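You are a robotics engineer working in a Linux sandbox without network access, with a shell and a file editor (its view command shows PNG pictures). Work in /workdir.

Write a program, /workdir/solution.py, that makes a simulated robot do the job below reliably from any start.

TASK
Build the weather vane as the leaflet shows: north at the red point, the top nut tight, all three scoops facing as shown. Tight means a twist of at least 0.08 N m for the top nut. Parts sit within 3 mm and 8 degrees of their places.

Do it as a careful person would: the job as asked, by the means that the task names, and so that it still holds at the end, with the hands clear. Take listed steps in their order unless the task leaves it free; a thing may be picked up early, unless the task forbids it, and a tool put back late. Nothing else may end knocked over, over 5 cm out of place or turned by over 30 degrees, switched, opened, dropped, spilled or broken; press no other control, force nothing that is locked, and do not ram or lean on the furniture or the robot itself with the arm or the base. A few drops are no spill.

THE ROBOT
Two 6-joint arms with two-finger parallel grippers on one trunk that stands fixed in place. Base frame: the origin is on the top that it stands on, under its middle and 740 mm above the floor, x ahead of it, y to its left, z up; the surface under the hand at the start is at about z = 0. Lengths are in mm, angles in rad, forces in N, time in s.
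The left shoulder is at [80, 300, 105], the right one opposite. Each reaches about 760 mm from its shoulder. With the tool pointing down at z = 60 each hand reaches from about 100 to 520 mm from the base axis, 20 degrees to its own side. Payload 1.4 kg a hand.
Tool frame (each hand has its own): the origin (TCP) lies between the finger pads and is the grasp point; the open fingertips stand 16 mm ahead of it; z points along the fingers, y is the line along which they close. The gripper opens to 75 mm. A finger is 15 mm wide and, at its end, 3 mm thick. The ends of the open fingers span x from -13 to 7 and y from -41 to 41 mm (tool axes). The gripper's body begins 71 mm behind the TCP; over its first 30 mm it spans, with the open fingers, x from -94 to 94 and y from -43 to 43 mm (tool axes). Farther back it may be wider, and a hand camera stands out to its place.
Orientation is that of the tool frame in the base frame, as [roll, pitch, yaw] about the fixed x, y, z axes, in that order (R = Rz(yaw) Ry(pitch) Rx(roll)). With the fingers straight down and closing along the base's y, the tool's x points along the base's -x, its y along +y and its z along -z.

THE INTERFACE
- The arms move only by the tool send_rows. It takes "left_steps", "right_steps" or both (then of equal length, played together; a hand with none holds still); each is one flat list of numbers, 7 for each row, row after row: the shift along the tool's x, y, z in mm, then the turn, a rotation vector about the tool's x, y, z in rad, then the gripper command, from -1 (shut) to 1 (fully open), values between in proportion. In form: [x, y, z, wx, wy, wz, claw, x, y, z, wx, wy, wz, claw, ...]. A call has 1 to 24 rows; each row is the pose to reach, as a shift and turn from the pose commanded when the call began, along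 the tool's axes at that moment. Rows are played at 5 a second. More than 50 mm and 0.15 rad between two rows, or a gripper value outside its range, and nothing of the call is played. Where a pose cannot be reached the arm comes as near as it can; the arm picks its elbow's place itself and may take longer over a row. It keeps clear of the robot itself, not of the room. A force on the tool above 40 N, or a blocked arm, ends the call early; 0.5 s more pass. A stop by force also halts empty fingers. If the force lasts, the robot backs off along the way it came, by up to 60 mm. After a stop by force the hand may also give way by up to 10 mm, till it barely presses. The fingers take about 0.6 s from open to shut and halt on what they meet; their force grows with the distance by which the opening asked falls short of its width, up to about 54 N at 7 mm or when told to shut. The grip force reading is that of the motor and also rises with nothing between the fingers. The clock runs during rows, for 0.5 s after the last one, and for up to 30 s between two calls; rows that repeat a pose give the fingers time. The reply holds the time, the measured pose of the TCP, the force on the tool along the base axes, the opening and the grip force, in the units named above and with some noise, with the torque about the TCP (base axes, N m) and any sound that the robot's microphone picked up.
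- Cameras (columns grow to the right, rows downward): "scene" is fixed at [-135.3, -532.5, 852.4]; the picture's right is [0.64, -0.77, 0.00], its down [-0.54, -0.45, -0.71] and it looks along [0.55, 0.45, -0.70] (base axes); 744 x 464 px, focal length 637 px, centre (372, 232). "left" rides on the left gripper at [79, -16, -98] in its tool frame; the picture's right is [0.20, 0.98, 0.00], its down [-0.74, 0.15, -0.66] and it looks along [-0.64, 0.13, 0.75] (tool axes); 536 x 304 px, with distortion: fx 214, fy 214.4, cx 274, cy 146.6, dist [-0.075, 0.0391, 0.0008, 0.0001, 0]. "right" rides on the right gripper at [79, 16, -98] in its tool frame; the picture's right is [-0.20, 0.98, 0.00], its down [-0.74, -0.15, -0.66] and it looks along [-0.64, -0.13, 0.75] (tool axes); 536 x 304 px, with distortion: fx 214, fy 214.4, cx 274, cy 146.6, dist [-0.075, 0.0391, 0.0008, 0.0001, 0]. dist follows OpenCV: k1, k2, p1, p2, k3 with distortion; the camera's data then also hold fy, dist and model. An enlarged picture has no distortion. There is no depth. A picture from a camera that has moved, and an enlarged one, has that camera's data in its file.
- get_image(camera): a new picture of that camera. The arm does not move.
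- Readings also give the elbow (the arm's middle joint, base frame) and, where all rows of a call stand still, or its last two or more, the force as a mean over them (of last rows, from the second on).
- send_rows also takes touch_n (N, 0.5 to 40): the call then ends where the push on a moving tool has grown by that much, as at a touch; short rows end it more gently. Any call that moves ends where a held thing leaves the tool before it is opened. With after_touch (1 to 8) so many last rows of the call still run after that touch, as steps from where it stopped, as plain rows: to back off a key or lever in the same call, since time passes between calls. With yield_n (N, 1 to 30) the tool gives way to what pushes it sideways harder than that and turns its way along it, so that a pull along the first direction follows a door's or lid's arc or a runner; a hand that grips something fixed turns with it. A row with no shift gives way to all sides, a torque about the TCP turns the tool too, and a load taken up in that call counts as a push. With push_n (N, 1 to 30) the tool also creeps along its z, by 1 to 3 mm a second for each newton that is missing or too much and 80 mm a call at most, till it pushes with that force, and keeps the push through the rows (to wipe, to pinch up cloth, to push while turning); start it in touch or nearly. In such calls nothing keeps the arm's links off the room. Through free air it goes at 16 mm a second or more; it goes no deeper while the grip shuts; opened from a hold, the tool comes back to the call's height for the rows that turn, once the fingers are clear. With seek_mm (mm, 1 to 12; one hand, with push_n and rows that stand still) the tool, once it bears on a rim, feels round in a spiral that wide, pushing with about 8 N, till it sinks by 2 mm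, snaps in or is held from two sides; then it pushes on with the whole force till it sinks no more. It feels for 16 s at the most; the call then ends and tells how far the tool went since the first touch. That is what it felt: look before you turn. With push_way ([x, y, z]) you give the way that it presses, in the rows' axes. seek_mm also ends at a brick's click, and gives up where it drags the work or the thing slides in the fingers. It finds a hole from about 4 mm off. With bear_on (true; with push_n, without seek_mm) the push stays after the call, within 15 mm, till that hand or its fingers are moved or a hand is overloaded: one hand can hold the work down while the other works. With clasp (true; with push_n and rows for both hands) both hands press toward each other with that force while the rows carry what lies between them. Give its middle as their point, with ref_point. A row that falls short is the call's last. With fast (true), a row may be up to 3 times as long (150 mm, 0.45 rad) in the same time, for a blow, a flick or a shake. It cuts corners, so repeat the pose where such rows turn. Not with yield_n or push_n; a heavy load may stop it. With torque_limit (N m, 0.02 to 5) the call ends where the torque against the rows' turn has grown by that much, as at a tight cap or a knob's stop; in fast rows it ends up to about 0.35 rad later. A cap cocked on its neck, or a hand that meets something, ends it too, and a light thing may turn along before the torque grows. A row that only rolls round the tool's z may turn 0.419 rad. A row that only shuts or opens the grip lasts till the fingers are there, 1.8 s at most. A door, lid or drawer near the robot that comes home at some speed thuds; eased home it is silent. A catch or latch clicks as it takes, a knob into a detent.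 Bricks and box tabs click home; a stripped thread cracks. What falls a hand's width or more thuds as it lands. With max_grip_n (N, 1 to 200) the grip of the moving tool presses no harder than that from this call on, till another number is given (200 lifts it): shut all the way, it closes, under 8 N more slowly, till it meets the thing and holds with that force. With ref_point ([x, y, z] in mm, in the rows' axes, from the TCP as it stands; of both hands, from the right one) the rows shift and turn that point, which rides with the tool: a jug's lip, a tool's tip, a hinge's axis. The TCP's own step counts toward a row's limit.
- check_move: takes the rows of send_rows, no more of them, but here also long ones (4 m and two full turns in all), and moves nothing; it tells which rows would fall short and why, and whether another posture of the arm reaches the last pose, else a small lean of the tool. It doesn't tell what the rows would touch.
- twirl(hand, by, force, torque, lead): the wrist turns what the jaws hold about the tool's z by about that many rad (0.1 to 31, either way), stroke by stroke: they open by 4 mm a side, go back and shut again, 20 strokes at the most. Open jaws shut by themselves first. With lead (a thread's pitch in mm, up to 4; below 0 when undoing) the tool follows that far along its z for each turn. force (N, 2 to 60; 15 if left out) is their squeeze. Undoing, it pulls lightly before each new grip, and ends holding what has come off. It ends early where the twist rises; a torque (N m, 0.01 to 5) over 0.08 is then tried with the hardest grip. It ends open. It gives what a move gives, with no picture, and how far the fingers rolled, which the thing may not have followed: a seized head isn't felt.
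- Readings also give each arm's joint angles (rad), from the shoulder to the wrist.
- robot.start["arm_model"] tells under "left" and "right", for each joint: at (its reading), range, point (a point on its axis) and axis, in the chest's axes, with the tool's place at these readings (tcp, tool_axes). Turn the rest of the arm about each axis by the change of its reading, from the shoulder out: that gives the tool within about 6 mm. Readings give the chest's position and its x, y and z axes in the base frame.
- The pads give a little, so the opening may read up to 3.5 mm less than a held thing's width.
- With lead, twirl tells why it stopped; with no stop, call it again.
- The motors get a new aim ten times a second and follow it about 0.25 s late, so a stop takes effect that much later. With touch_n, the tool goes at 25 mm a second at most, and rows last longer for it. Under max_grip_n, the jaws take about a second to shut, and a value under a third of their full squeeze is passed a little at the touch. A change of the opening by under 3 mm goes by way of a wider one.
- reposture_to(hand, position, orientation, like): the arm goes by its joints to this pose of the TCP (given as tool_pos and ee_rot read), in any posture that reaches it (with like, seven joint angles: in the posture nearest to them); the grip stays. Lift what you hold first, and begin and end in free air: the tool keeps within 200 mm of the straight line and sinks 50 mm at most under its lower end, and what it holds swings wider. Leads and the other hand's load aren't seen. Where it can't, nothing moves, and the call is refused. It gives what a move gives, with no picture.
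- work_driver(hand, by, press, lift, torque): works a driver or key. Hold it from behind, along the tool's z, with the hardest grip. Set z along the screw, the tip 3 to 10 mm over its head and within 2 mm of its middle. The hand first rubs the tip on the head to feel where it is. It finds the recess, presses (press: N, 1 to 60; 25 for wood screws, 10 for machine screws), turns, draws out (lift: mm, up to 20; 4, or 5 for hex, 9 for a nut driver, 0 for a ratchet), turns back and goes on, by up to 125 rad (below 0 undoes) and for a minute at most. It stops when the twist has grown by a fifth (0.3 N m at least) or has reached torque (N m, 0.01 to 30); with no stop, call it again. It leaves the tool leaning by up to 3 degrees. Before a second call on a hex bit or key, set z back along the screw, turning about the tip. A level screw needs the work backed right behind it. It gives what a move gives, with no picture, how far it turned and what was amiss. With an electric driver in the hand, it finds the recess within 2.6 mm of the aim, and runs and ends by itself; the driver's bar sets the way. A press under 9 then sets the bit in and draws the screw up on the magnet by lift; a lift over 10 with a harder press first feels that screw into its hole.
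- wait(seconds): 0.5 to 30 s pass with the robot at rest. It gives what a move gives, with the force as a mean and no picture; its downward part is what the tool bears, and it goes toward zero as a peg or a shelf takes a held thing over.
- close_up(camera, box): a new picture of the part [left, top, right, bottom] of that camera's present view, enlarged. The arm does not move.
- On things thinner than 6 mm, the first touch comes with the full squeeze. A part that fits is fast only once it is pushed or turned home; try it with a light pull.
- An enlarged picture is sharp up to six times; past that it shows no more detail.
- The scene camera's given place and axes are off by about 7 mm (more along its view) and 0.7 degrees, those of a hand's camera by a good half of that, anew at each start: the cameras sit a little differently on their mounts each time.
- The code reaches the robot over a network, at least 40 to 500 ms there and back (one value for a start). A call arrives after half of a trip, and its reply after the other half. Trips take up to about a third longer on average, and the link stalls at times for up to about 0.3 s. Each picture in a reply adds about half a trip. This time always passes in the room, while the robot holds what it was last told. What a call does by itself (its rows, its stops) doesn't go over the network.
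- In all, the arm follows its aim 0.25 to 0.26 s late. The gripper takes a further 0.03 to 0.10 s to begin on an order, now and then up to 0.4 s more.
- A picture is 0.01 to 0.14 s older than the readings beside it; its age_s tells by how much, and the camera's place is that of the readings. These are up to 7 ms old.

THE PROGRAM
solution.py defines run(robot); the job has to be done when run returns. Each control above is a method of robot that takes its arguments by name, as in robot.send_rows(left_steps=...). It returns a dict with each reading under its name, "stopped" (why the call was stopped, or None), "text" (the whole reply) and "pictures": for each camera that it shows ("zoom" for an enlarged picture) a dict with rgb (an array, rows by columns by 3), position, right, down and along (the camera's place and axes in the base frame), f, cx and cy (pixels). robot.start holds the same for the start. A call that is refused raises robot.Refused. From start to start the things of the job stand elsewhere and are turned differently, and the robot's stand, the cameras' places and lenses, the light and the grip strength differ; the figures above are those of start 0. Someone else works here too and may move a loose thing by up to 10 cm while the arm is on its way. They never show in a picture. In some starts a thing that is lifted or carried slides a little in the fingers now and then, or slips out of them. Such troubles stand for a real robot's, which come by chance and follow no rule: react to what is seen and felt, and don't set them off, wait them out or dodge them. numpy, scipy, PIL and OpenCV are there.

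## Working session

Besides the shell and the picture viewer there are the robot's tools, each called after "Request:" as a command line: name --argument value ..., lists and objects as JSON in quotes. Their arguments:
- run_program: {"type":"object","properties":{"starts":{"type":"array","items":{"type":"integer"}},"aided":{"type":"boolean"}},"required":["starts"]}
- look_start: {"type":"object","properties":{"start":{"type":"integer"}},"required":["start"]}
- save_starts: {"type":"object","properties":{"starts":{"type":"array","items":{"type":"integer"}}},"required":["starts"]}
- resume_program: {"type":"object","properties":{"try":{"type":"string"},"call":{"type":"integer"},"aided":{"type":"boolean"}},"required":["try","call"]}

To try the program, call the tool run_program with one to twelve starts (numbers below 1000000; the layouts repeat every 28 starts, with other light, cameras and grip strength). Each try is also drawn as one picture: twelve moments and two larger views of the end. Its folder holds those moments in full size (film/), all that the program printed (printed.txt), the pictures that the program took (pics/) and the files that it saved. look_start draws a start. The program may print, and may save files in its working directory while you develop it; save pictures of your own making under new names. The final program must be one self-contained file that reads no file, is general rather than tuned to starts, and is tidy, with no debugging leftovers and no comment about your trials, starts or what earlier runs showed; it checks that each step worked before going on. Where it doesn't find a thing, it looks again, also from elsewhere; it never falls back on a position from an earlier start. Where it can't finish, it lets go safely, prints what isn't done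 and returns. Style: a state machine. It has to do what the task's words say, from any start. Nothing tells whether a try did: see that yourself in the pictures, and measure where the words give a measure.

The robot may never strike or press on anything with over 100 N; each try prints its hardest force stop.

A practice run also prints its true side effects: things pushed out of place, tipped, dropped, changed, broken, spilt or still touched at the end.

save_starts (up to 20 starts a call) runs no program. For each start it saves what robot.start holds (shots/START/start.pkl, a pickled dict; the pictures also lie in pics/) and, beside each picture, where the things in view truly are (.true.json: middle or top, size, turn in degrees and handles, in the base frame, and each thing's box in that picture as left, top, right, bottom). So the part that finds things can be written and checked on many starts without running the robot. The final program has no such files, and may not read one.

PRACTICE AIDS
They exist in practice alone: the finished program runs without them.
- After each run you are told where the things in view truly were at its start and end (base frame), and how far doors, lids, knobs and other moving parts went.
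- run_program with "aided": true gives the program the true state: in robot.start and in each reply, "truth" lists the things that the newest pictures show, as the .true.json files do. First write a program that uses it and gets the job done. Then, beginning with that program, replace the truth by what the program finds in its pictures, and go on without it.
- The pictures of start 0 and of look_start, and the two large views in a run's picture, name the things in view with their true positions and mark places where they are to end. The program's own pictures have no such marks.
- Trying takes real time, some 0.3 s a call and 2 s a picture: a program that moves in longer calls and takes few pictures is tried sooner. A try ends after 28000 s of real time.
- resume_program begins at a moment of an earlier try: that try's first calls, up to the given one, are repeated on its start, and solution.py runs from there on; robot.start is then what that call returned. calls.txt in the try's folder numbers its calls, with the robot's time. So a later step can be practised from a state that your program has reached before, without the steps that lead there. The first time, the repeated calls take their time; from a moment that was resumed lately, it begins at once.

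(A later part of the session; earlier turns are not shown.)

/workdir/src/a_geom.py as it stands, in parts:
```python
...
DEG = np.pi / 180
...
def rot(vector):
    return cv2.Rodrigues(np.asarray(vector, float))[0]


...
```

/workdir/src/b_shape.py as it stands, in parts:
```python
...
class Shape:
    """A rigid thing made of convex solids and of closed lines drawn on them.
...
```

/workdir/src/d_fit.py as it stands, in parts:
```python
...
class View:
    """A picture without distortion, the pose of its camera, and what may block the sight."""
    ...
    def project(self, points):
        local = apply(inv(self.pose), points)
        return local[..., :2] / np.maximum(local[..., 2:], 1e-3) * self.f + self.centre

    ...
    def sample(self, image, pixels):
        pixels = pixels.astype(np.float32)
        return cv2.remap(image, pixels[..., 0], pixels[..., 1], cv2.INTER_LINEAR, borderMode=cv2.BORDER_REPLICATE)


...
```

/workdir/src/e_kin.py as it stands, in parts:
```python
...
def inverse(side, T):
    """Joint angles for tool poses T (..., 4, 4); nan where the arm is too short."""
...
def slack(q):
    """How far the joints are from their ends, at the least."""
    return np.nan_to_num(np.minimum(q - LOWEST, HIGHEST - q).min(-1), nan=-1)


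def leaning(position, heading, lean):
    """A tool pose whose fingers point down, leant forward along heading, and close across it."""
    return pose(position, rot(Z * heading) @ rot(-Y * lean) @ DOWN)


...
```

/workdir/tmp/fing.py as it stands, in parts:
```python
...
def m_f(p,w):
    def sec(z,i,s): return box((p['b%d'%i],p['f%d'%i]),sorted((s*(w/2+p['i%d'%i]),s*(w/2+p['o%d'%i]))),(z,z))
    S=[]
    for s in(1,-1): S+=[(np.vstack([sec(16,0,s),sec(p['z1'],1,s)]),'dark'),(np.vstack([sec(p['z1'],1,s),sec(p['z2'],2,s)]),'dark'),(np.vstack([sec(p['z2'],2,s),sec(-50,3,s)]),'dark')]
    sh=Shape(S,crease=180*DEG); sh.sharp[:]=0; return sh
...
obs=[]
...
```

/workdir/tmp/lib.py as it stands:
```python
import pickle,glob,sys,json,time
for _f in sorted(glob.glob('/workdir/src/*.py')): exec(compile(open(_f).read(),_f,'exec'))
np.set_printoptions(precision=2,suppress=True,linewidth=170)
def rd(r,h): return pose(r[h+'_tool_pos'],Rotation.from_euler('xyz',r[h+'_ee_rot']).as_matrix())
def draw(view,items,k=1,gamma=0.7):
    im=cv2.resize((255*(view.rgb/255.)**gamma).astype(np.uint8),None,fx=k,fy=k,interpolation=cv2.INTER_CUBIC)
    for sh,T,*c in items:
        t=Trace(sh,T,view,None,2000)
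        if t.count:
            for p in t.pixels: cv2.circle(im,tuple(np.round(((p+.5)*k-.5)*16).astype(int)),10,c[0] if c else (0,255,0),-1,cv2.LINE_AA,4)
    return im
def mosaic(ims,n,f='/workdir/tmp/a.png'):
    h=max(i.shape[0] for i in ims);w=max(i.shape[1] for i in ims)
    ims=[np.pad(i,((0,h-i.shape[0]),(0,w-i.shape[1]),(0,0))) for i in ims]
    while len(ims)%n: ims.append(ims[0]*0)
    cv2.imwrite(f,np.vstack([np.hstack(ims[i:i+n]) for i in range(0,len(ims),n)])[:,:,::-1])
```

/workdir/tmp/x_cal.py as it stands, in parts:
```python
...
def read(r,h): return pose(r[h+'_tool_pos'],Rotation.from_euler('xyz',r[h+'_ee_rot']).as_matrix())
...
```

View /workdir/start0/pics/000_scene.png

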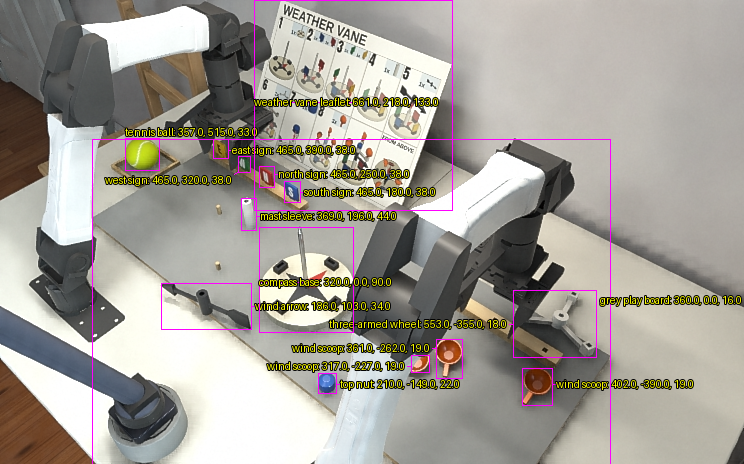

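View /workdir/runs/003_start3/pics/005_zoom.png

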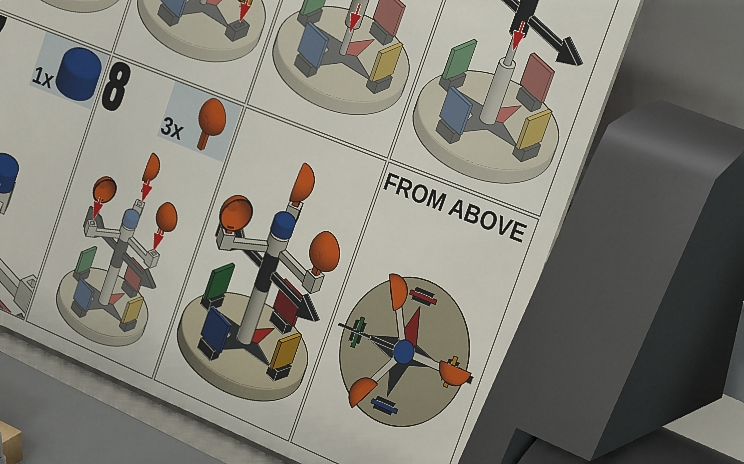

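```bash
cd /workdir; cat > tmp/leaf.py <<'EOF'
exec(open('/workdir/tmp/lib.py').read())
ims=[]
for n in range(28):
    s=pickle.load(open(f'shots/{n}/start.pkl','rb'))
    tr=json.load(open(f'shots/{n}/pics/000_scene.true.json'))['things']
    L=[t for t in tr if 'leaflet' in t['name']]
    b=[t for t in tr if 'base' in t['name']]
    if n<2: print(L)
    print(n,[ (t['centre'],t.get('size'),t.get('yaw'),t.get('tilt')) for t in L], np.round(s['pictures']['scene']['position']))
EOF
python3 tmp/leaf.py; ls runs/003_start3/pics runs/004_start0/pics runs/005_start1/pics runs/006_start27
```

```text
[{'name': 'weather vane leaflet', 'centre': [661.0, 218.0, 133.0], 'size': [420.0, 193.0, 265.0], 'yaw': -88.0, 'tilt': 0, 'foot_top_z': [0.0, 265.0], 'box': [254, 0, 452, 210]}]
0 [([661.0, 218.0, 133.0], [420.0, 193.0, 265.0], -88.0, 0)] [-135. -532.  852.]
[{'name': 'weather vane leaflet', 'centre': [660.0, 150.0, 133.0], 'size': [420.0, 193.0, 265.0], 'yaw': -90.0, 'tilt': 0, 'foot_top_z': [0.0, 265.0], 'box': [369, 121, 548, 292]}]
1 [([660.0, 150.0, 133.0], [420.0, 193.0, 265.0], -90.0, 0)] [  48. -965.  338.]
2 [([612.0, 243.0, 133.0], [420.0, 193.0, 265.0], -92.0, 0)] [-505. 1068. 1246.]
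3 [] [-226. -544.  703.]
4 [] [ 142.  431. 1071.]
5 [([649.0, 140.0, 133.0], [420.0, 193.0, 265.0], -90.0, 0)] [-515. 1087. 1066.]
6 [([655.0, 157.0, 133.0], [420.0, 193.0, 265.0], -89.0, 0)] [-187. -776. 1117.]
7 [([608.0, 371.0, 133.0], [420.0, 193.0, 265.0], -88.0, 0)] [  81.  121. 1076.]
8 [([662.0, 101.0, 133.0], [420.0, 193.0, 265.0], -88.0, 0)] [  38. -233. 1110.]
9 [([662.0, 257.0, 133.0], [420.0, 193.0, 265.0], -90.0, 0)] [-579.  940.  522.]
10 [] [  69. -256. 1144.]
11 [([658.0, 185.0, 133.0], [420.0, 193.0, 265.0], -88.0, 0)] [-590. -902. 1271.]
12 [([651.0, 190.0, 133.0], [420.0, 193.0, 265.0], -91.0, 0)] [  41. -825.  451.]
13 [([664.0, 275.0, 133.0], [420.0, 193.0, 265.0], -90.0, 0)] [  95.  157. 1130.]
14 [([612.0, 206.0, 133.0], [420.0, 193.0, 265.0], -88.0, 0)] [-246. -648.  774.]
15 [] [ -32.  114. 1108.]
16 [([605.0, 228.0, 133.0], [420.0, 193.0, 265.0], -90.0, 0)] [-497. 1112. 1244.]
17 [([601.0, 349.0, 133.0], [420.0, 193.0, 265.0], -90.0, 0)] [ -42.  180. 1071.]
18 [] [-187. -432.  805.]
19 [([666.0, 243.0, 133.0], [420.0, 193.0, 265.0], -90.0, 0)] [  -9.  220. 1064.]
20 [([658.0, 269.0, 133.0], [420.0, 193.0, 265.0], -92.0, 0)] [ -66.  167. 1408.]
21 [([601.0, 197.0, 133.0], [420.0, 193.0, 265.0], -91.0, 0)] [ -40. -600.  761.]
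22 [([665.0, 226.0, 133.0], [420.0, 193.0, 265.0], -89.0, 0)] [ -19. 1256.  369.]
23 [([663.0, 140.0, 133.0], [420.0, 193.0, 265.0], -89.0, 0)] [  66. -202. 1103.]
24 [([660.0, 200.0, 133.0], [420.0, 193.0, 265.0], -90.0, 0)] [-185. -891. 1154.]
25 [] [  38. -119. 1080.]
26 [([663.0, 170.0, 133.0], [420.0, 193.0, 265.0], -90.0, 0)] [ 119.  -58. 1115.]
27 [([653.0, 258.0, 133.0], [420.0, 193.0, 265.0], -88.0, 0)] [-401.  674.  324.]
runs/003_start3/pics:
000_left.json
000_left.png
000_right.json
000_right.png
000_scene.json
000_scene.png
001_zoom.json
001_zoom.png
002_zoom.json
002_zoom.png
003_zoom.json
003_zoom.png
004_zoom.json
004_zoom.png
005_zoom.json
005_zoom.png
006_zoom.json
006_zoom.png
007_zoom.json
007_zoom.png
008_zoom.json
008_zoom.png
009_zoom.json
009_zoom.png

runs/004_start0/pics:
000_left.json
000_left.png
000_right.json
000_right.png
000_scene.json
000_scene.png
051_left.json
051_left.png
052_zoom.json
052_zoom.png

runs/005_start1/pics:
000_left.json
000_left.png
000_right.json
000_right.png
000_scene.json
000_scene.png
003_zoom.json
003_zoom.png
004_right.json
004_right.png
008_zoom.json
008_zoom.png
009_right.json
009_right.png
012_zoom.json
012_zoom.png
013_right.json
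013_right.png
017_zoom.json
017_zoom.png
018_right.json
018_right.png

runs/006_start27:
calls.txt
film
film.png
parts.pkl
pics
printed.txt
solution.py
```

```bash
cd /workdir; cat > tmp/leaf.py <<'EOF'
exec(open('/workdir/tmp/lib.py').read())
def rect(v,c,yaw,lean=25*DEG,k=0.9):
    a=(yaw+90)*DEG; R=rot(Z*a)
    o=np.array([c[0],c[1],0])+R@[-90,0,5]
    u=R@[0,-1,0]; w=R@[np.sin(lean),0,np.cos(lean)]
    U,W=np.meshgrid(np.arange(-230,230,1/k),np.arange(300,-20,-1/k))
    P=o+U[...,None]*u+W[...,None]*w
    return v.sample(v.rgb,v.project(P))
ims=[]
for n in range(28):
    s=pickle.load(open(f'shots/{n}/start.pkl','rb'))
    tr=sum([json.load(open(f'shots/{n}/pics/000_{c}.true.json'))['things'] for c in('scene','left','right')],[])
    L=[t for t in tr if 'leaflet' in t['name']]
    if not L: continue
    im=rect(View(s['pictures']['scene']),L[0]['centre'],L[0]['yaw']).copy()
    cv2.putText(im,str(n),(5,20),0,0.7,(255,0,0),2); ims.append(im)
mosaic(ims[:20],4)
EOF
python3 tmp/leaf.py
```

```text
(no output)
```

View /workdir/tmp/a.png

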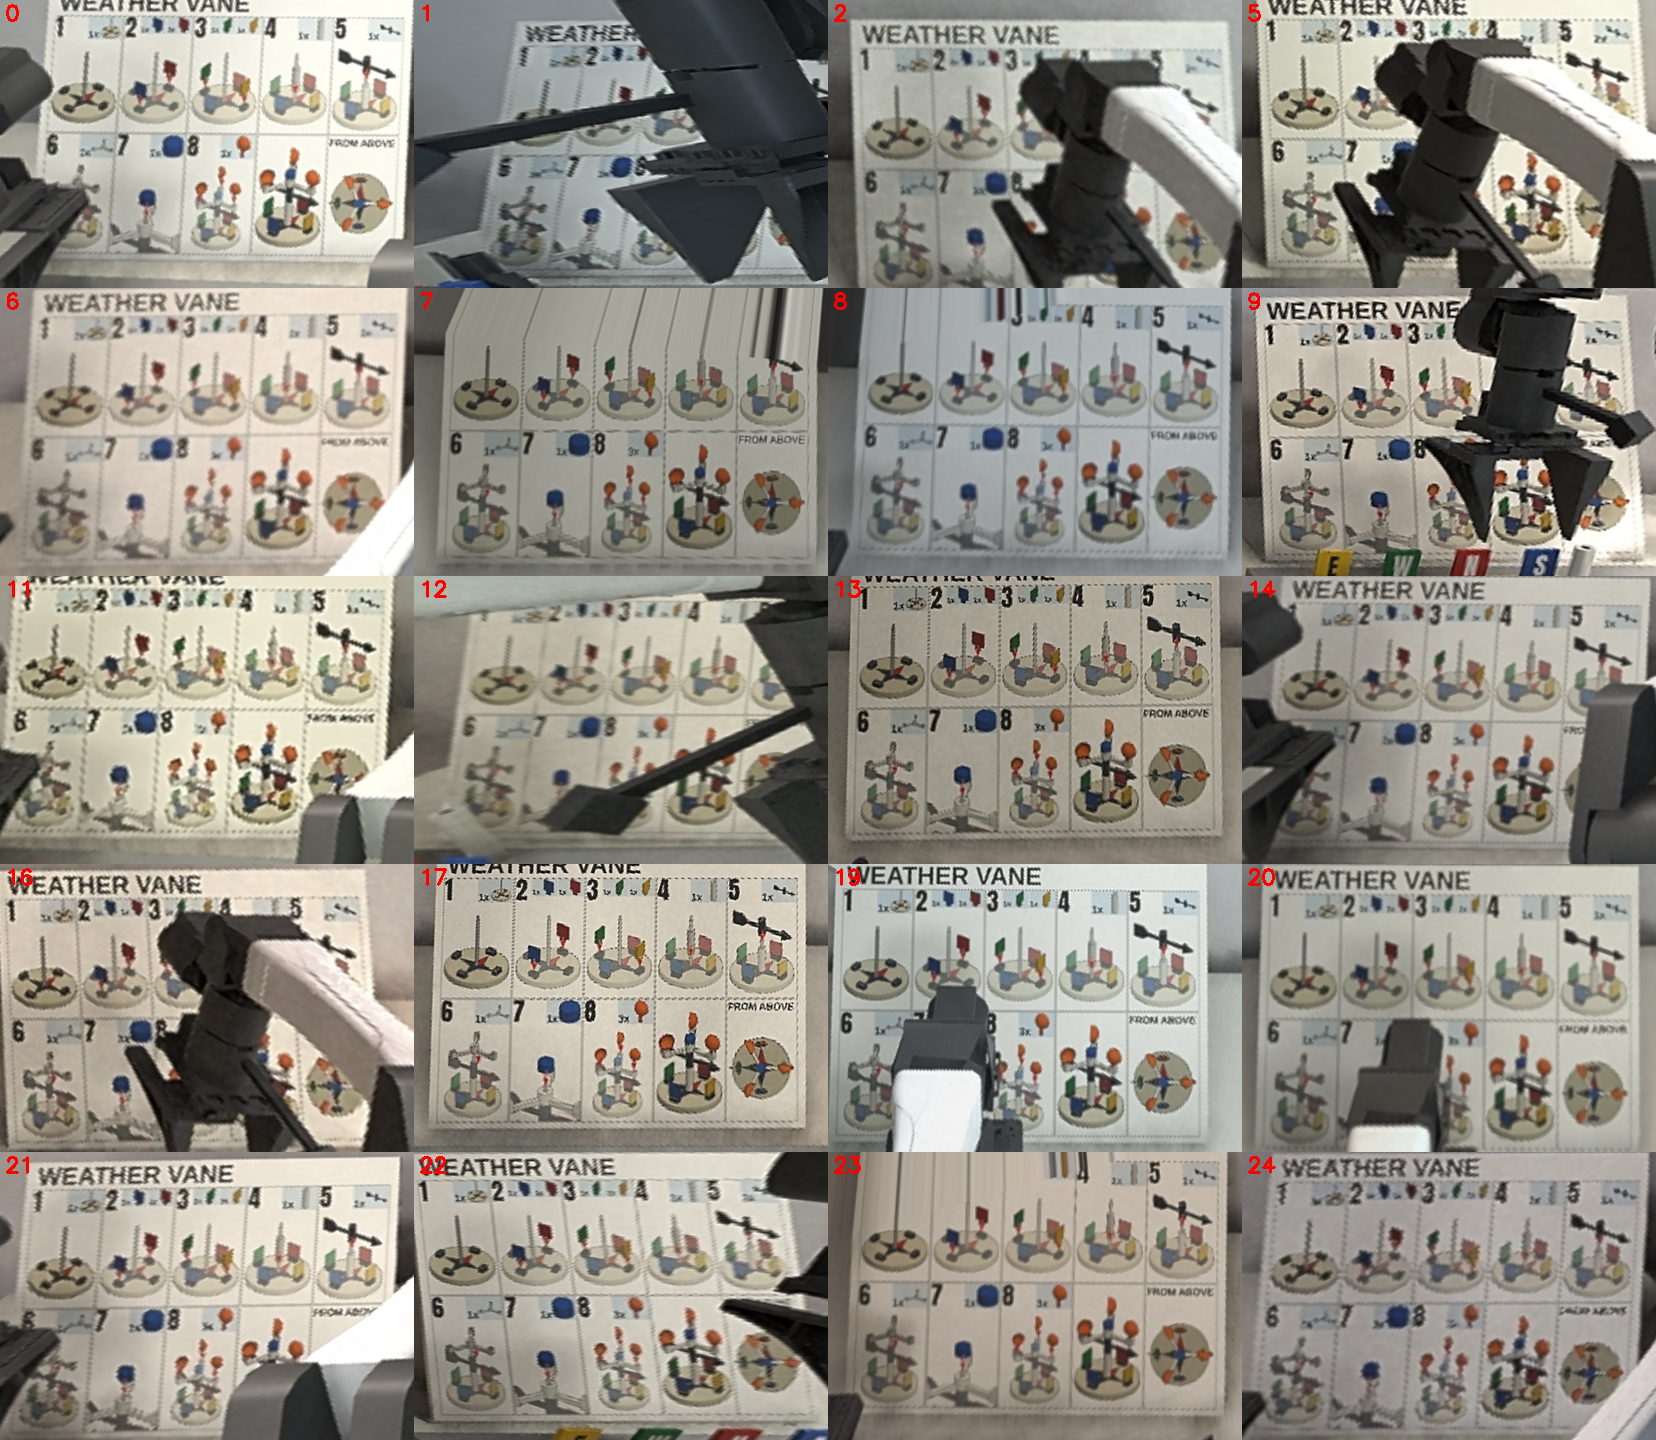

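```bash
cd /workdir; cat >> tmp/leaf.py <<'EOF'
ims=[]
for n in (0,6,7,8,13,14,16,17,19,20,22,23,24,26,27,2,9,11):
    s=pickle.load(open(f'shots/{n}/start.pkl','rb'))
    tr=sum([json.load(open(f'shots/{n}/pics/000_{c}.true.json'))['things'] for c in('scene','left','right')],[])
    L=[t for t in tr if 'leaflet' in t['name']]
    im=rect(View(s['pictures']['scene']),L[0]['centre'],L[0]['yaw'],k=1.8)[300:530,480:800].copy()
    cv2.putText(im,str(n),(5,20),0,0.7,(255,0,0),2); ims.append(im)
P=pickle.load(open('runs/006_start27/parts.pkl','rb'))
print(type(P),len(P)); it=P[8]; print(type(it), it.keys() if hasattr(it,'keys') else [type(x) for x in it])
mosaic(ims,5)
EOF
python3 tmp/leaf.py; ls runs/006_start27/pics | head -40
```

```text
<class 'list'> 11
<class 'tuple'> [<class 'dict'>, <class 'dict'>]
000_left.json
000_left.png
000_right.json
000_right.png
000_scene.json
000_scene.png
001_zoom.json
001_zoom.png
002_zoom.json
002_zoom.png
003_zoom.json
003_zoom.png
004_zoom.json
004_zoom.png
005_zoom.json
005_zoom.png
006_zoom.json
006_zoom.png
007_zoom.json
007_zoom.png
008_zoom.json
008_zoom.png
009_zoom.json
009_zoom.png
010_zoom.json
010_zoom.png
011_zoom.json
011_zoom.png
```

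View /workdir/tmp/a.png

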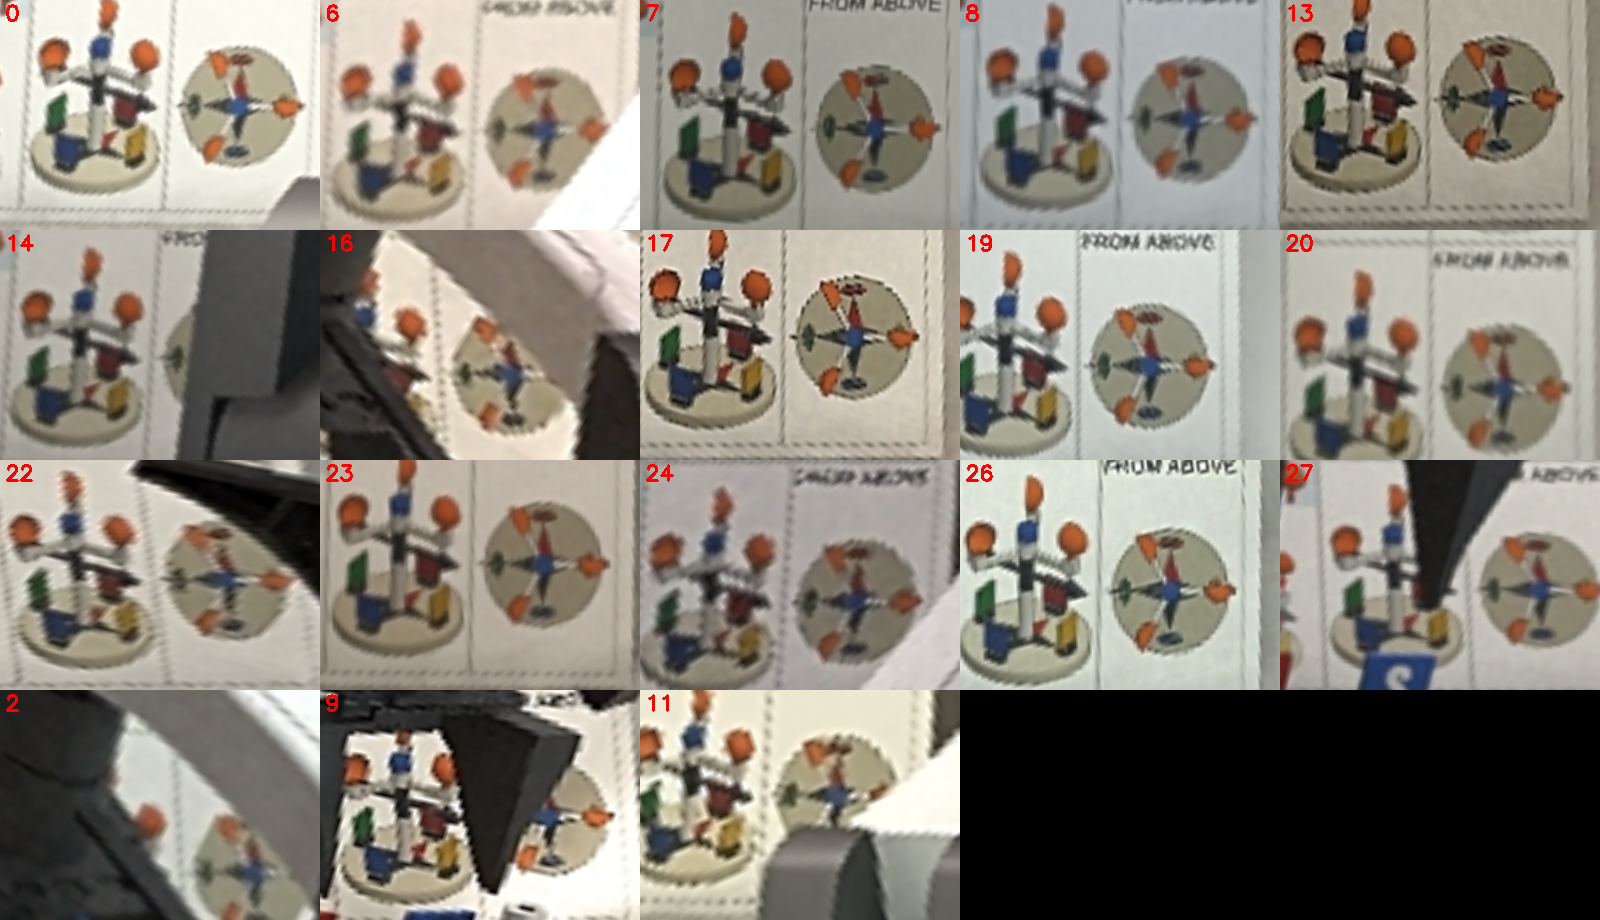

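```bash
cd /workdir; cat tmp/fing.py; cat > tmp/t1.py <<'EOF'
exec(open('/workdir/tmp/lib.py').read())
ims=[]
for run in ('008_start0','008_start7'):
    B,log=pickle.load(open(f'runs/{run}/cal.pkl','rb'))
    F=[o for o in log if o['kind']=='finger']
    for o in (F[0:3] if run[-1]=='0' else F[3:6]): ims.append(draw(View(o['pic']),[],1,0.5))
for n in (4,7,22):
    s=pickle.load(open(f'shots/{n}/start.pkl','rb')); ims.append(draw(View(s['pictures']['left']),[],1,0.8))
mosaic(ims,3)
EOF
python3 tmp/t1.py
```

```text
__name__='x';exec(open('/workdir/tmp/calan.py').read())
def m_f(p,w):
    def sec(z,i,s): return box((p['b%d'%i],p['f%d'%i]),sorted((s*(w/2+p['i%d'%i]),s*(w/2+p['o%d'%i]))),(z,z))
    S=[]
    for s in(1,-1): S+=[(np.vstack([sec(16,0,s),sec(p['z1'],1,s)]),'dark'),(np.vstack([sec(p['z1'],1,s),sec(p['z2'],2,s)]),'dark'),(np.vstack([sec(p['z2'],2,s),sec(-50,3,s)]),'dark')]
    sh=Shape(S,crease=180*DEG); sh.sharp[:]=0; return sh
P=dict(z1=3,z2=-20,f0=5,b0=-4,i0=0,o0=2,f1=5,b1=-11,i1=0,o1=6,f2=5,b2=-26,i2=0.3,o2=15,f3=5,b3=-60,i3=1.5,o3=26)
obs=[]
for d in sorted(glob.glob('runs/008*/cal.pkl')):
    B,log=pickle.load(open(d,'rb'))
    for h in('left','right'):
        x,_=solve((d[5:16],h),'gbr');E=[e for e in log if e['kind']=='finger' and e['hand']==h]
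        vs=[]
        for e in E:
            v=View(e['pic']);v.pose=pose(x[6:9],rot(x[9:12]*DEG))@inv(rd(e['r'],h))@v.pose;vs.append((v,round(e['r'][h+'_grip_width'])))
        obs.append([vs,np.eye(4)])
pr=stiffness(1.2,0.004)
def cost(P,step,upd=False,reach=3):
    shs={w:m_f(P,w) for w in(75,38,37,0)};tot=0
    for o in obs:
        T=o[1];trs=[Trace(shs[w],T,v,reach,200) for v,w in o[0]];b=max(0.7,step*2.)
        for k in range(2):
            H=pr.copy();g=-pr@difference(T,np.eye(4))
            for tr in trs:
                r,w,J=tr.residuals(T,b);w=w/b**2/5;H+=(J.T*w)@J;g+=J.T@(w*r)
            T=nudged(T,np.linalg.solve(H,g))
        d=difference(T,np.eye(4))
        tot+=np.mean([tr.residuals(T,b)[1].sum()/tr.weight.sum() for tr in trs])-0.002*d@pr@d
        if upd:o[1]=T
    return tot/len(obs)
for k in range(3): cost(P,3,True,6)
for step in(2,1,.5,.25):
    for k in P:
        if k in('i0','i1'):continue
        best=cost(P,step,True)
        for sg in(1,-1):
            moved=False
            for _ in range(8):
                Q=dict(P);Q[k]+=sg*step*(2 if k[0] in 'zb' and k!='b0' else 1)
                if k[0]=='o' and Q[k]<1: break
                c=cost(Q,step)
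                if c>best+2e-4:best,P,moved=c,Q,True
                else:break
            if moved:break
    print(step,best,P)
for o in obs: print(difference(o[1],np.eye(4))*[1,1,1,57,57,57])
mosaic([draw(v,[(m_f(P,w),o[1])],1) for o in obs[1:3] for v,w in o[0]],3)
```

View /workdir/tmp/a.png

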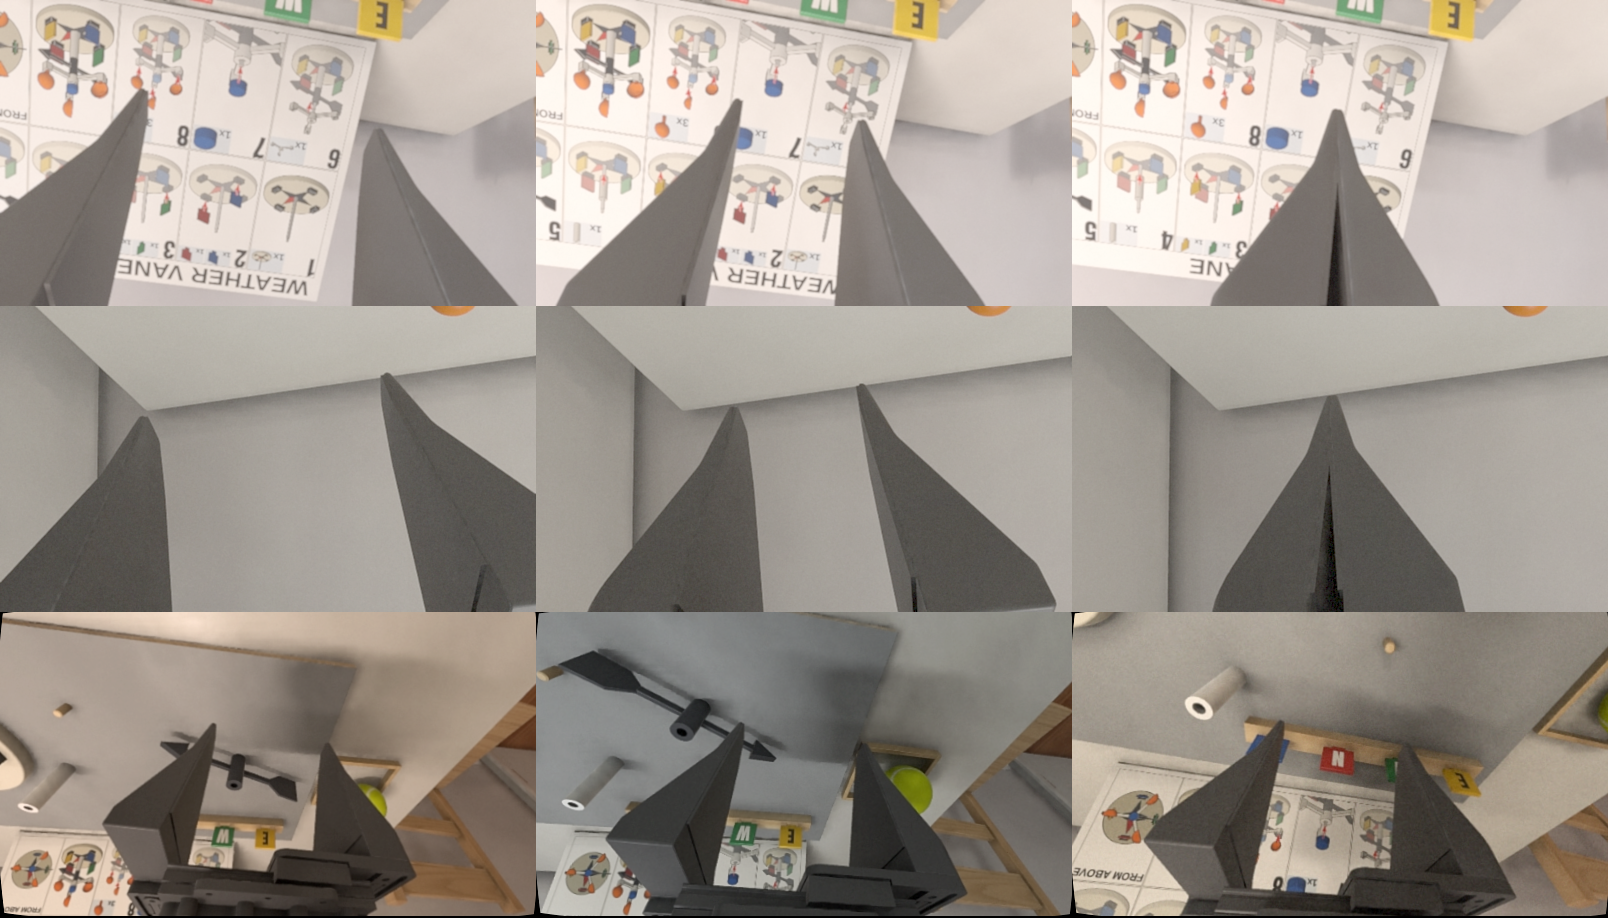

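```bash
cd /workdir; python3 - <<'EOF'
s=open('tmp/fing.py').read()
a=s.index('def m_f'); b=s.index('obs=[]')
new='''def m_f(p,w):
    S=[]
    for s in(1,-1):
        tip=np.array([[p['f0'],0,16],[p['f0'],p['o0'],16],[p['b0'],0,16],[p['b0'],p['ob'],16],[p['b1'],0,p['z1']],[p['f1'],0,-25],[p['f1']-p['c1'],p['o1'],-25],[p['b2'],0,-25],[p['b2'],p['o2'],-25]])
        main=np.array([[p['f4'],0.1,p['z4']],[p['b1']+.5,0.1,p['z1']-.5],[p['f3'],p['i3'],-56],[p['g3'],p['o3'],-56],[p['b3'],p['i3'],-56],[p['b3'],p['p3'],-56]])
        S+=[((c+[0,w/2,0])*[1,s,1],'dark') for c in(tip,main)]
    sh=Shape(S,crease=180*DEG); sh.sharp[:]=0; return sh
P=dict(f0=6,o0=2,b0=-4,ob=2,b1=-14,z1=3,f1=5,c1=1,o1=8,b2=-25,o2=6,f4=5,z4=2,f3=6,i3=1.5,g3=5,o3=28,b3=-65,p3=20)
'''
s=s[:a]+new+s[b:]
s=s.replace("if k in('i0','i1'):continue","pass").replace("if k[0]=='o' and Q[k]<1: break","if k[0] in'op' and Q[k]<.5: break").replace("for step in(2,1,.5,.25)","for step in(2,2,1,1,.5,.25)")
s=s.replace("mosaic([draw(v,[(m_f(P,w),o[1])],1) for o in obs[1:3] for v,w in o[0]],3)","mosaic([draw(v,[(m_f(P,w),o[1])],1) for o in obs[1:3] for v,w in o[0]],3,'tmp/b.png')")
open('tmp/fing2.py','w').write(s)
EOF
(OMP_NUM_THREADS=1 timeout 900 python3 tmp/fing2.py > tmp/fing2.out 2>&1 &) ; python3 - <<'EOF'
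import json,numpy as np
for n in range(28):
    tr={}
    for c in('scene','left','right'):
        for t in json.load(open(f'/workdir/shots/{n}/pics/000_{c}.true.json'))['things']: tr[(t['name'],tuple(t['centre']))]=t
    b=[t for t in tr.values() if 'base' in t['name']]
    if not b: continue
    b=np.array(b[0]['centre'])*[1,1,0]
    print(n,b[:2],' '.join('%s%s'%(t['name'].split()[-1][:3],(np.array(t['centre'])-b).astype(int).tolist()) for t in tr.values() if t['name'].split()[-1] in('ball','leaflet','arrow','sleeve')).replace(', ',','))
EOF
sed -n 1,12p runs/008_start0/calls.txt | cut -c1-200
```

```text
0 [320.   0.] sle[49,196,44] arr[-134,103,34] bal[37,515,33] lea[341,218,133]
1 [320. -50.] sle[64,-113,44] arr[201,287,34] bal[45,525,33] lea[340,200,133]
2 [270.   0.] sle[189,376,44] arr[53,329,34] lea[342,243,133] bal[45,524,33]
3 [320.  50.] sle[-95,156,44] arr[109,357,34] bal[17,526,33]
4 [320. 150.] sle[38,112,44] arr[-4,339,34] bal[51,525,33]
5 [320. -50.] sle[10,-153,44] arr[-33,321,34] bal[43,523,33] lea[329,190,133]
6 [320. -50.] sle[-55,286,44] arr[-74,121,34] bal[17,529,33] lea[335,207,133]
7 [270. 150.] sle[51,163,44] arr[-41,280,34] bal[31,524,33] lea[338,221,133]
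8 [320. -50.] sle[-179,-61,9] arr[-29,115,34] bal[34,513,33] lea[342,151,133]
9 [320.  50.] sle[114,160,44] arr[-19,340,34] lea[342,207,133] bal[27,517,33]
10 [320.  50.] sle[164,-25,44] arr[207,461,23] bal[37,514,33]
11 [320.   0.] sle[-109,48,44] arr[-7,326,34] bal[50,506,33] lea[338,185,133]
12 [320.   0.] sle[195,266,44] arr[9,371,34] bal[46,521,33] lea[331,190,133]
13 [320.  50.] sle[56,-119,44] arr[202,400,34] bal[16,515,33] lea[344,225,133]
14 [270.   0.] sle[-99,231,44] arr[-13,187,34] lea[342,206,133] bal[42,514,33]
15 [320.  50.] sle[199,326,44] arr[163,49,34] bal[22,514,33]
16 [270.   0.] sle[-24,329,44] arr[47,302,34] lea[335,228,133] bal[17,523,33]
17 [270. 150.] sle[-20,-165,44] arr[-123,214,34] bal[23,518,33] lea[331,199,133]
18 [320. 150.] sle[203,234,44] arr[35,367,34] bal[19,518,33]
19 [320.  50.] sle[-145,110,33] arr[-88,202,34] lea[346,193,133] bal[48,516,33]
20 [320.  50.] sle[140,-92,44] arr[-47,309,34] lea[338,219,133] bal[28,504,33]
21 [270.   0.] sle[33,404,44] arr[-33,268,34] lea[331,197,133] bal[31,525,33]
22 [320.  50.] sle[92,142,44] arr[-68,254,34] lea[345,176,133] bal[30,513,33]
23 [320. -50.] sle[-82,302,44] arr[169,60,34] bal[23,528,33] lea[343,190,133]
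24 [320.   0.] sle[-122,-34,44] arr[77,299,34] bal[16,527,33] lea[340,200,133]
25 [320. 100.] sle[73,451,44] arr[-155,9,23] bal[40,524,33]
26 [320.   0.] sle[-63,233,44] arr[95,372,34] bal[28,525,33] lea[343,170,133]
27 [320.  50.] sle[-127,62,44] arr[-20,307,34] lea[333,208,133] bal[49,510,33]
1 3.0 s send_rows
2 5.1 s send_rows
3 5.2 s close_up
4 7.6 s send_rows
5 7.7 s close_up
6 10.1 s send_rows
7 10.2 s close_up
8 14.6 s send_rows
9 14.7 s close_up
10 18.7 s send_rows
11 18.8 s close_up
12 22.5 s send_rows
```

```bash
cd /workdir; cat > tmp/t1.py <<'EOF'
exec(open('/workdir/tmp/lib.py').read())
ims=[]
for n in (20,17,2):
    s=pickle.load(open(f'shots/{n}/start.pkl','rb')); v=View(s['pictures']['scene'])
    tr=json.load(open(f'shots/{n}/pics/000_scene.true.json'))['things']
    b=np.array([t for t in tr if 'base' in t['name']][0]['centre'])*[1,1,0]
    k=1.3
    U,W=np.meshgrid(np.arange(620,-560,-1/k),np.arange(280,-180,-1/k))
    im=v.sample(v.rgb,v.project(b+np.stack([W,U,U*0+25],-1))).copy()
    for y in range(-500,601,100):
        cv2.line(im,(int((620-y)*k),0),(int((620-y)*k),2000),(255,0,255),1); cv2.putText(im,str(y),(int((620-y)*k),12),0,.45,(255,0,0))
    for x in range(-100,201,100):
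        cv2.line(im,(0,int((280-x)*k)),(2000,int((280-x)*k)),(255,0,255),1)
    ims.append(im)
mosaic(ims,1)
EOF
python3 tmp/t1.py
```

```text
(no output)
```

View /workdir/tmp/a.png

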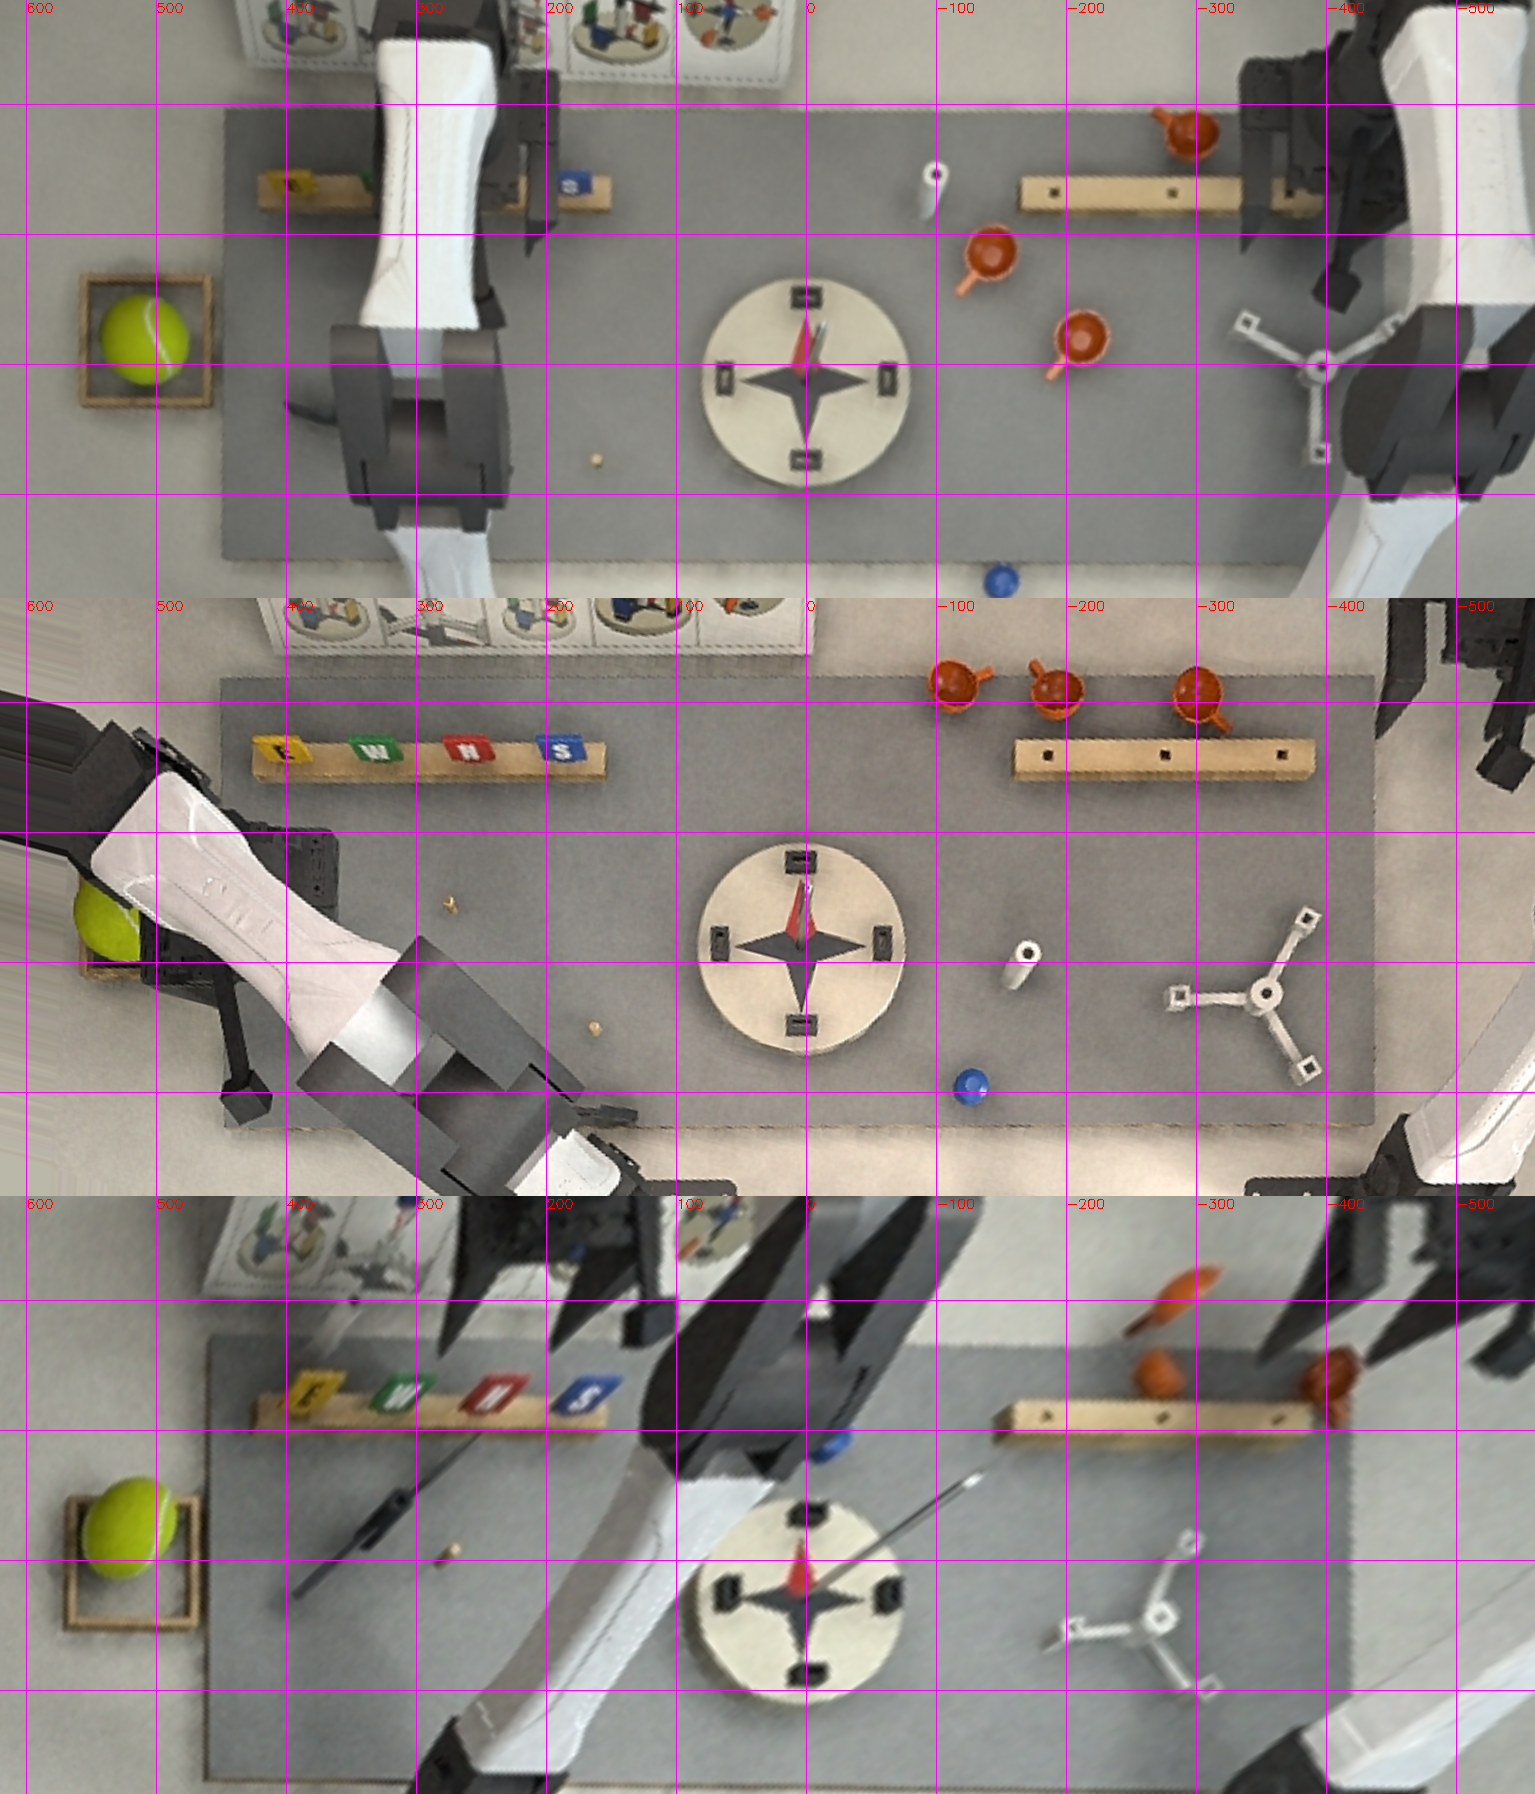

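```bash
cd /workdir; cat tmp/fing2.out | grep -v "^(" | cut -c1-400; grep -h -i -m3 "reach\|short" runs/00[458]*/printed.txt | cut -c1-500 | head -5; python3 - <<'EOF'
exec(open('/workdir/tmp/lib.py').read())
B,log=pickle.load(open('runs/008_start0/cal.pkl','rb'))
print(log[5]['r'].keys()); print(log[5]['r']['text'])
for sd in(1,):
  for z in (30,60,100,130,170,180,220,240):
    out=[]
    for r in (150,200,250,300,350,400,450,500,550,600):
        L=np.arange(-60,100,5); q=inverse(sd,np.array([leaning([60+r,300,z],0,l*DEG) for l in L])); ok=(slack(q)>0.06)&(q[:,1]>-0.75)
        out.append('%3d..%2d'%(L[ok].min(),L[ok].max()) if ok.any() else '   -   ')
    print(z,' '.join(out))
EOF
```

```text
left hand would fall short: row 1 (row 1: joint 4 at its end (1 is at the shoulder); short by 267.0 mm and 0.0 rad; no clear posture reaches the last pose from here) ['stopped', 'text', 'left hand would fall short', 'pictures']
every row is in reach
dict_keys(['stopped', 'text', 'clock', 'left_tool_pos', 'left_ee_rot', 'left_contact_force', 'left_mean force', 'left_wrist_torque', 'left_grip_width', 'left_gripper_force', 'left_joint angles', 'left_elbow', 'right_tool_pos', 'right_ee_rot', 'right_contact_force', 'right_mean force', 'right_wrist_torque', 'right_grip_width', 'right_gripper_force', 'right_joint angles', 'right_elbow', "left joints allow a turn about the tool's z of", 'chest position', 'chest axes', 'truth', 'pictures'])
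clock: 22.5
left_tool_pos: [202.8, 80.1, 191.2]
left_ee_rot: [-3.006, 0.38, -2.998]
left_contact_force: [-1.0, 0.7, -0.4]
left_mean force: [-1.0, 1.23, -2.16]
left_wrist_torque: [-0.01, -0.03, -0.01]
left_grip_width: 74.6
left_gripper_force: 0.0
left_joint angles: [1.033, -0.19, 0.0, 1.731, 1.319, 1.864, 1.108]
left_elbow: [44.9, 326.0, 363.9]
right_tool_pos: [394.7, -296.9, 122.6]
right_ee_rot: [3.138, -0.031, 3.14]
right_contact_force: [-0.2, 0.1, 0.5]
right_mean force: [-0.09, -0.09, 0.01]
right_wrist_torque: [0.03, 0.03, -0.01]
right_grip_width: 74.9
right_gripper_force: 0.1
right_joint angles: [0.007, 0.449, 0.0, 1.288, 1.436, 1.567, 0.009]
right_elbow: [195.0, -299.1, 343.0]
left joints allow a turn about the tool's z of: [3.491, -0.873]
chest position: [0.0, 0.1, 105.0]
chest axes: [[1.0, 0.0, 0.0], [0.0, 1.0, 0.0], [0.0, 0.0, 1.0]]
30 -50..20 -40..35 -30..55 -20..65 -15..80  -5..80   0..85  10..85  25..90  35..95
60 -35..20 -30..35 -25..50 -15..70 -10..80  -5..85   5..85  15..90  25..95  35..95
100 -20..20 -20..35 -15..50 -10..75  -5..85   5..90  10..90  20..95  30..95  40..95
130  -5..25 -10..35  -5..50  -5..70   0..90   5..95  15..95  20..95  30..95  45..95
170  10..25   5..40   5..50   5..65  10..95  15..95  20..95  25..95  35..95  45..95
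180  10..30   5..40   5..50  10..65  10..95  15..95  20..95  30..95  40..95  50..95
220  25..35  20..45  15..55  15..70  20..95  20..95  30..95  35..95  45..95  55..95
240  30..35  25..45  20..55  20..70  25..95  25..95  30..95  40..95  45..95  55..95
```

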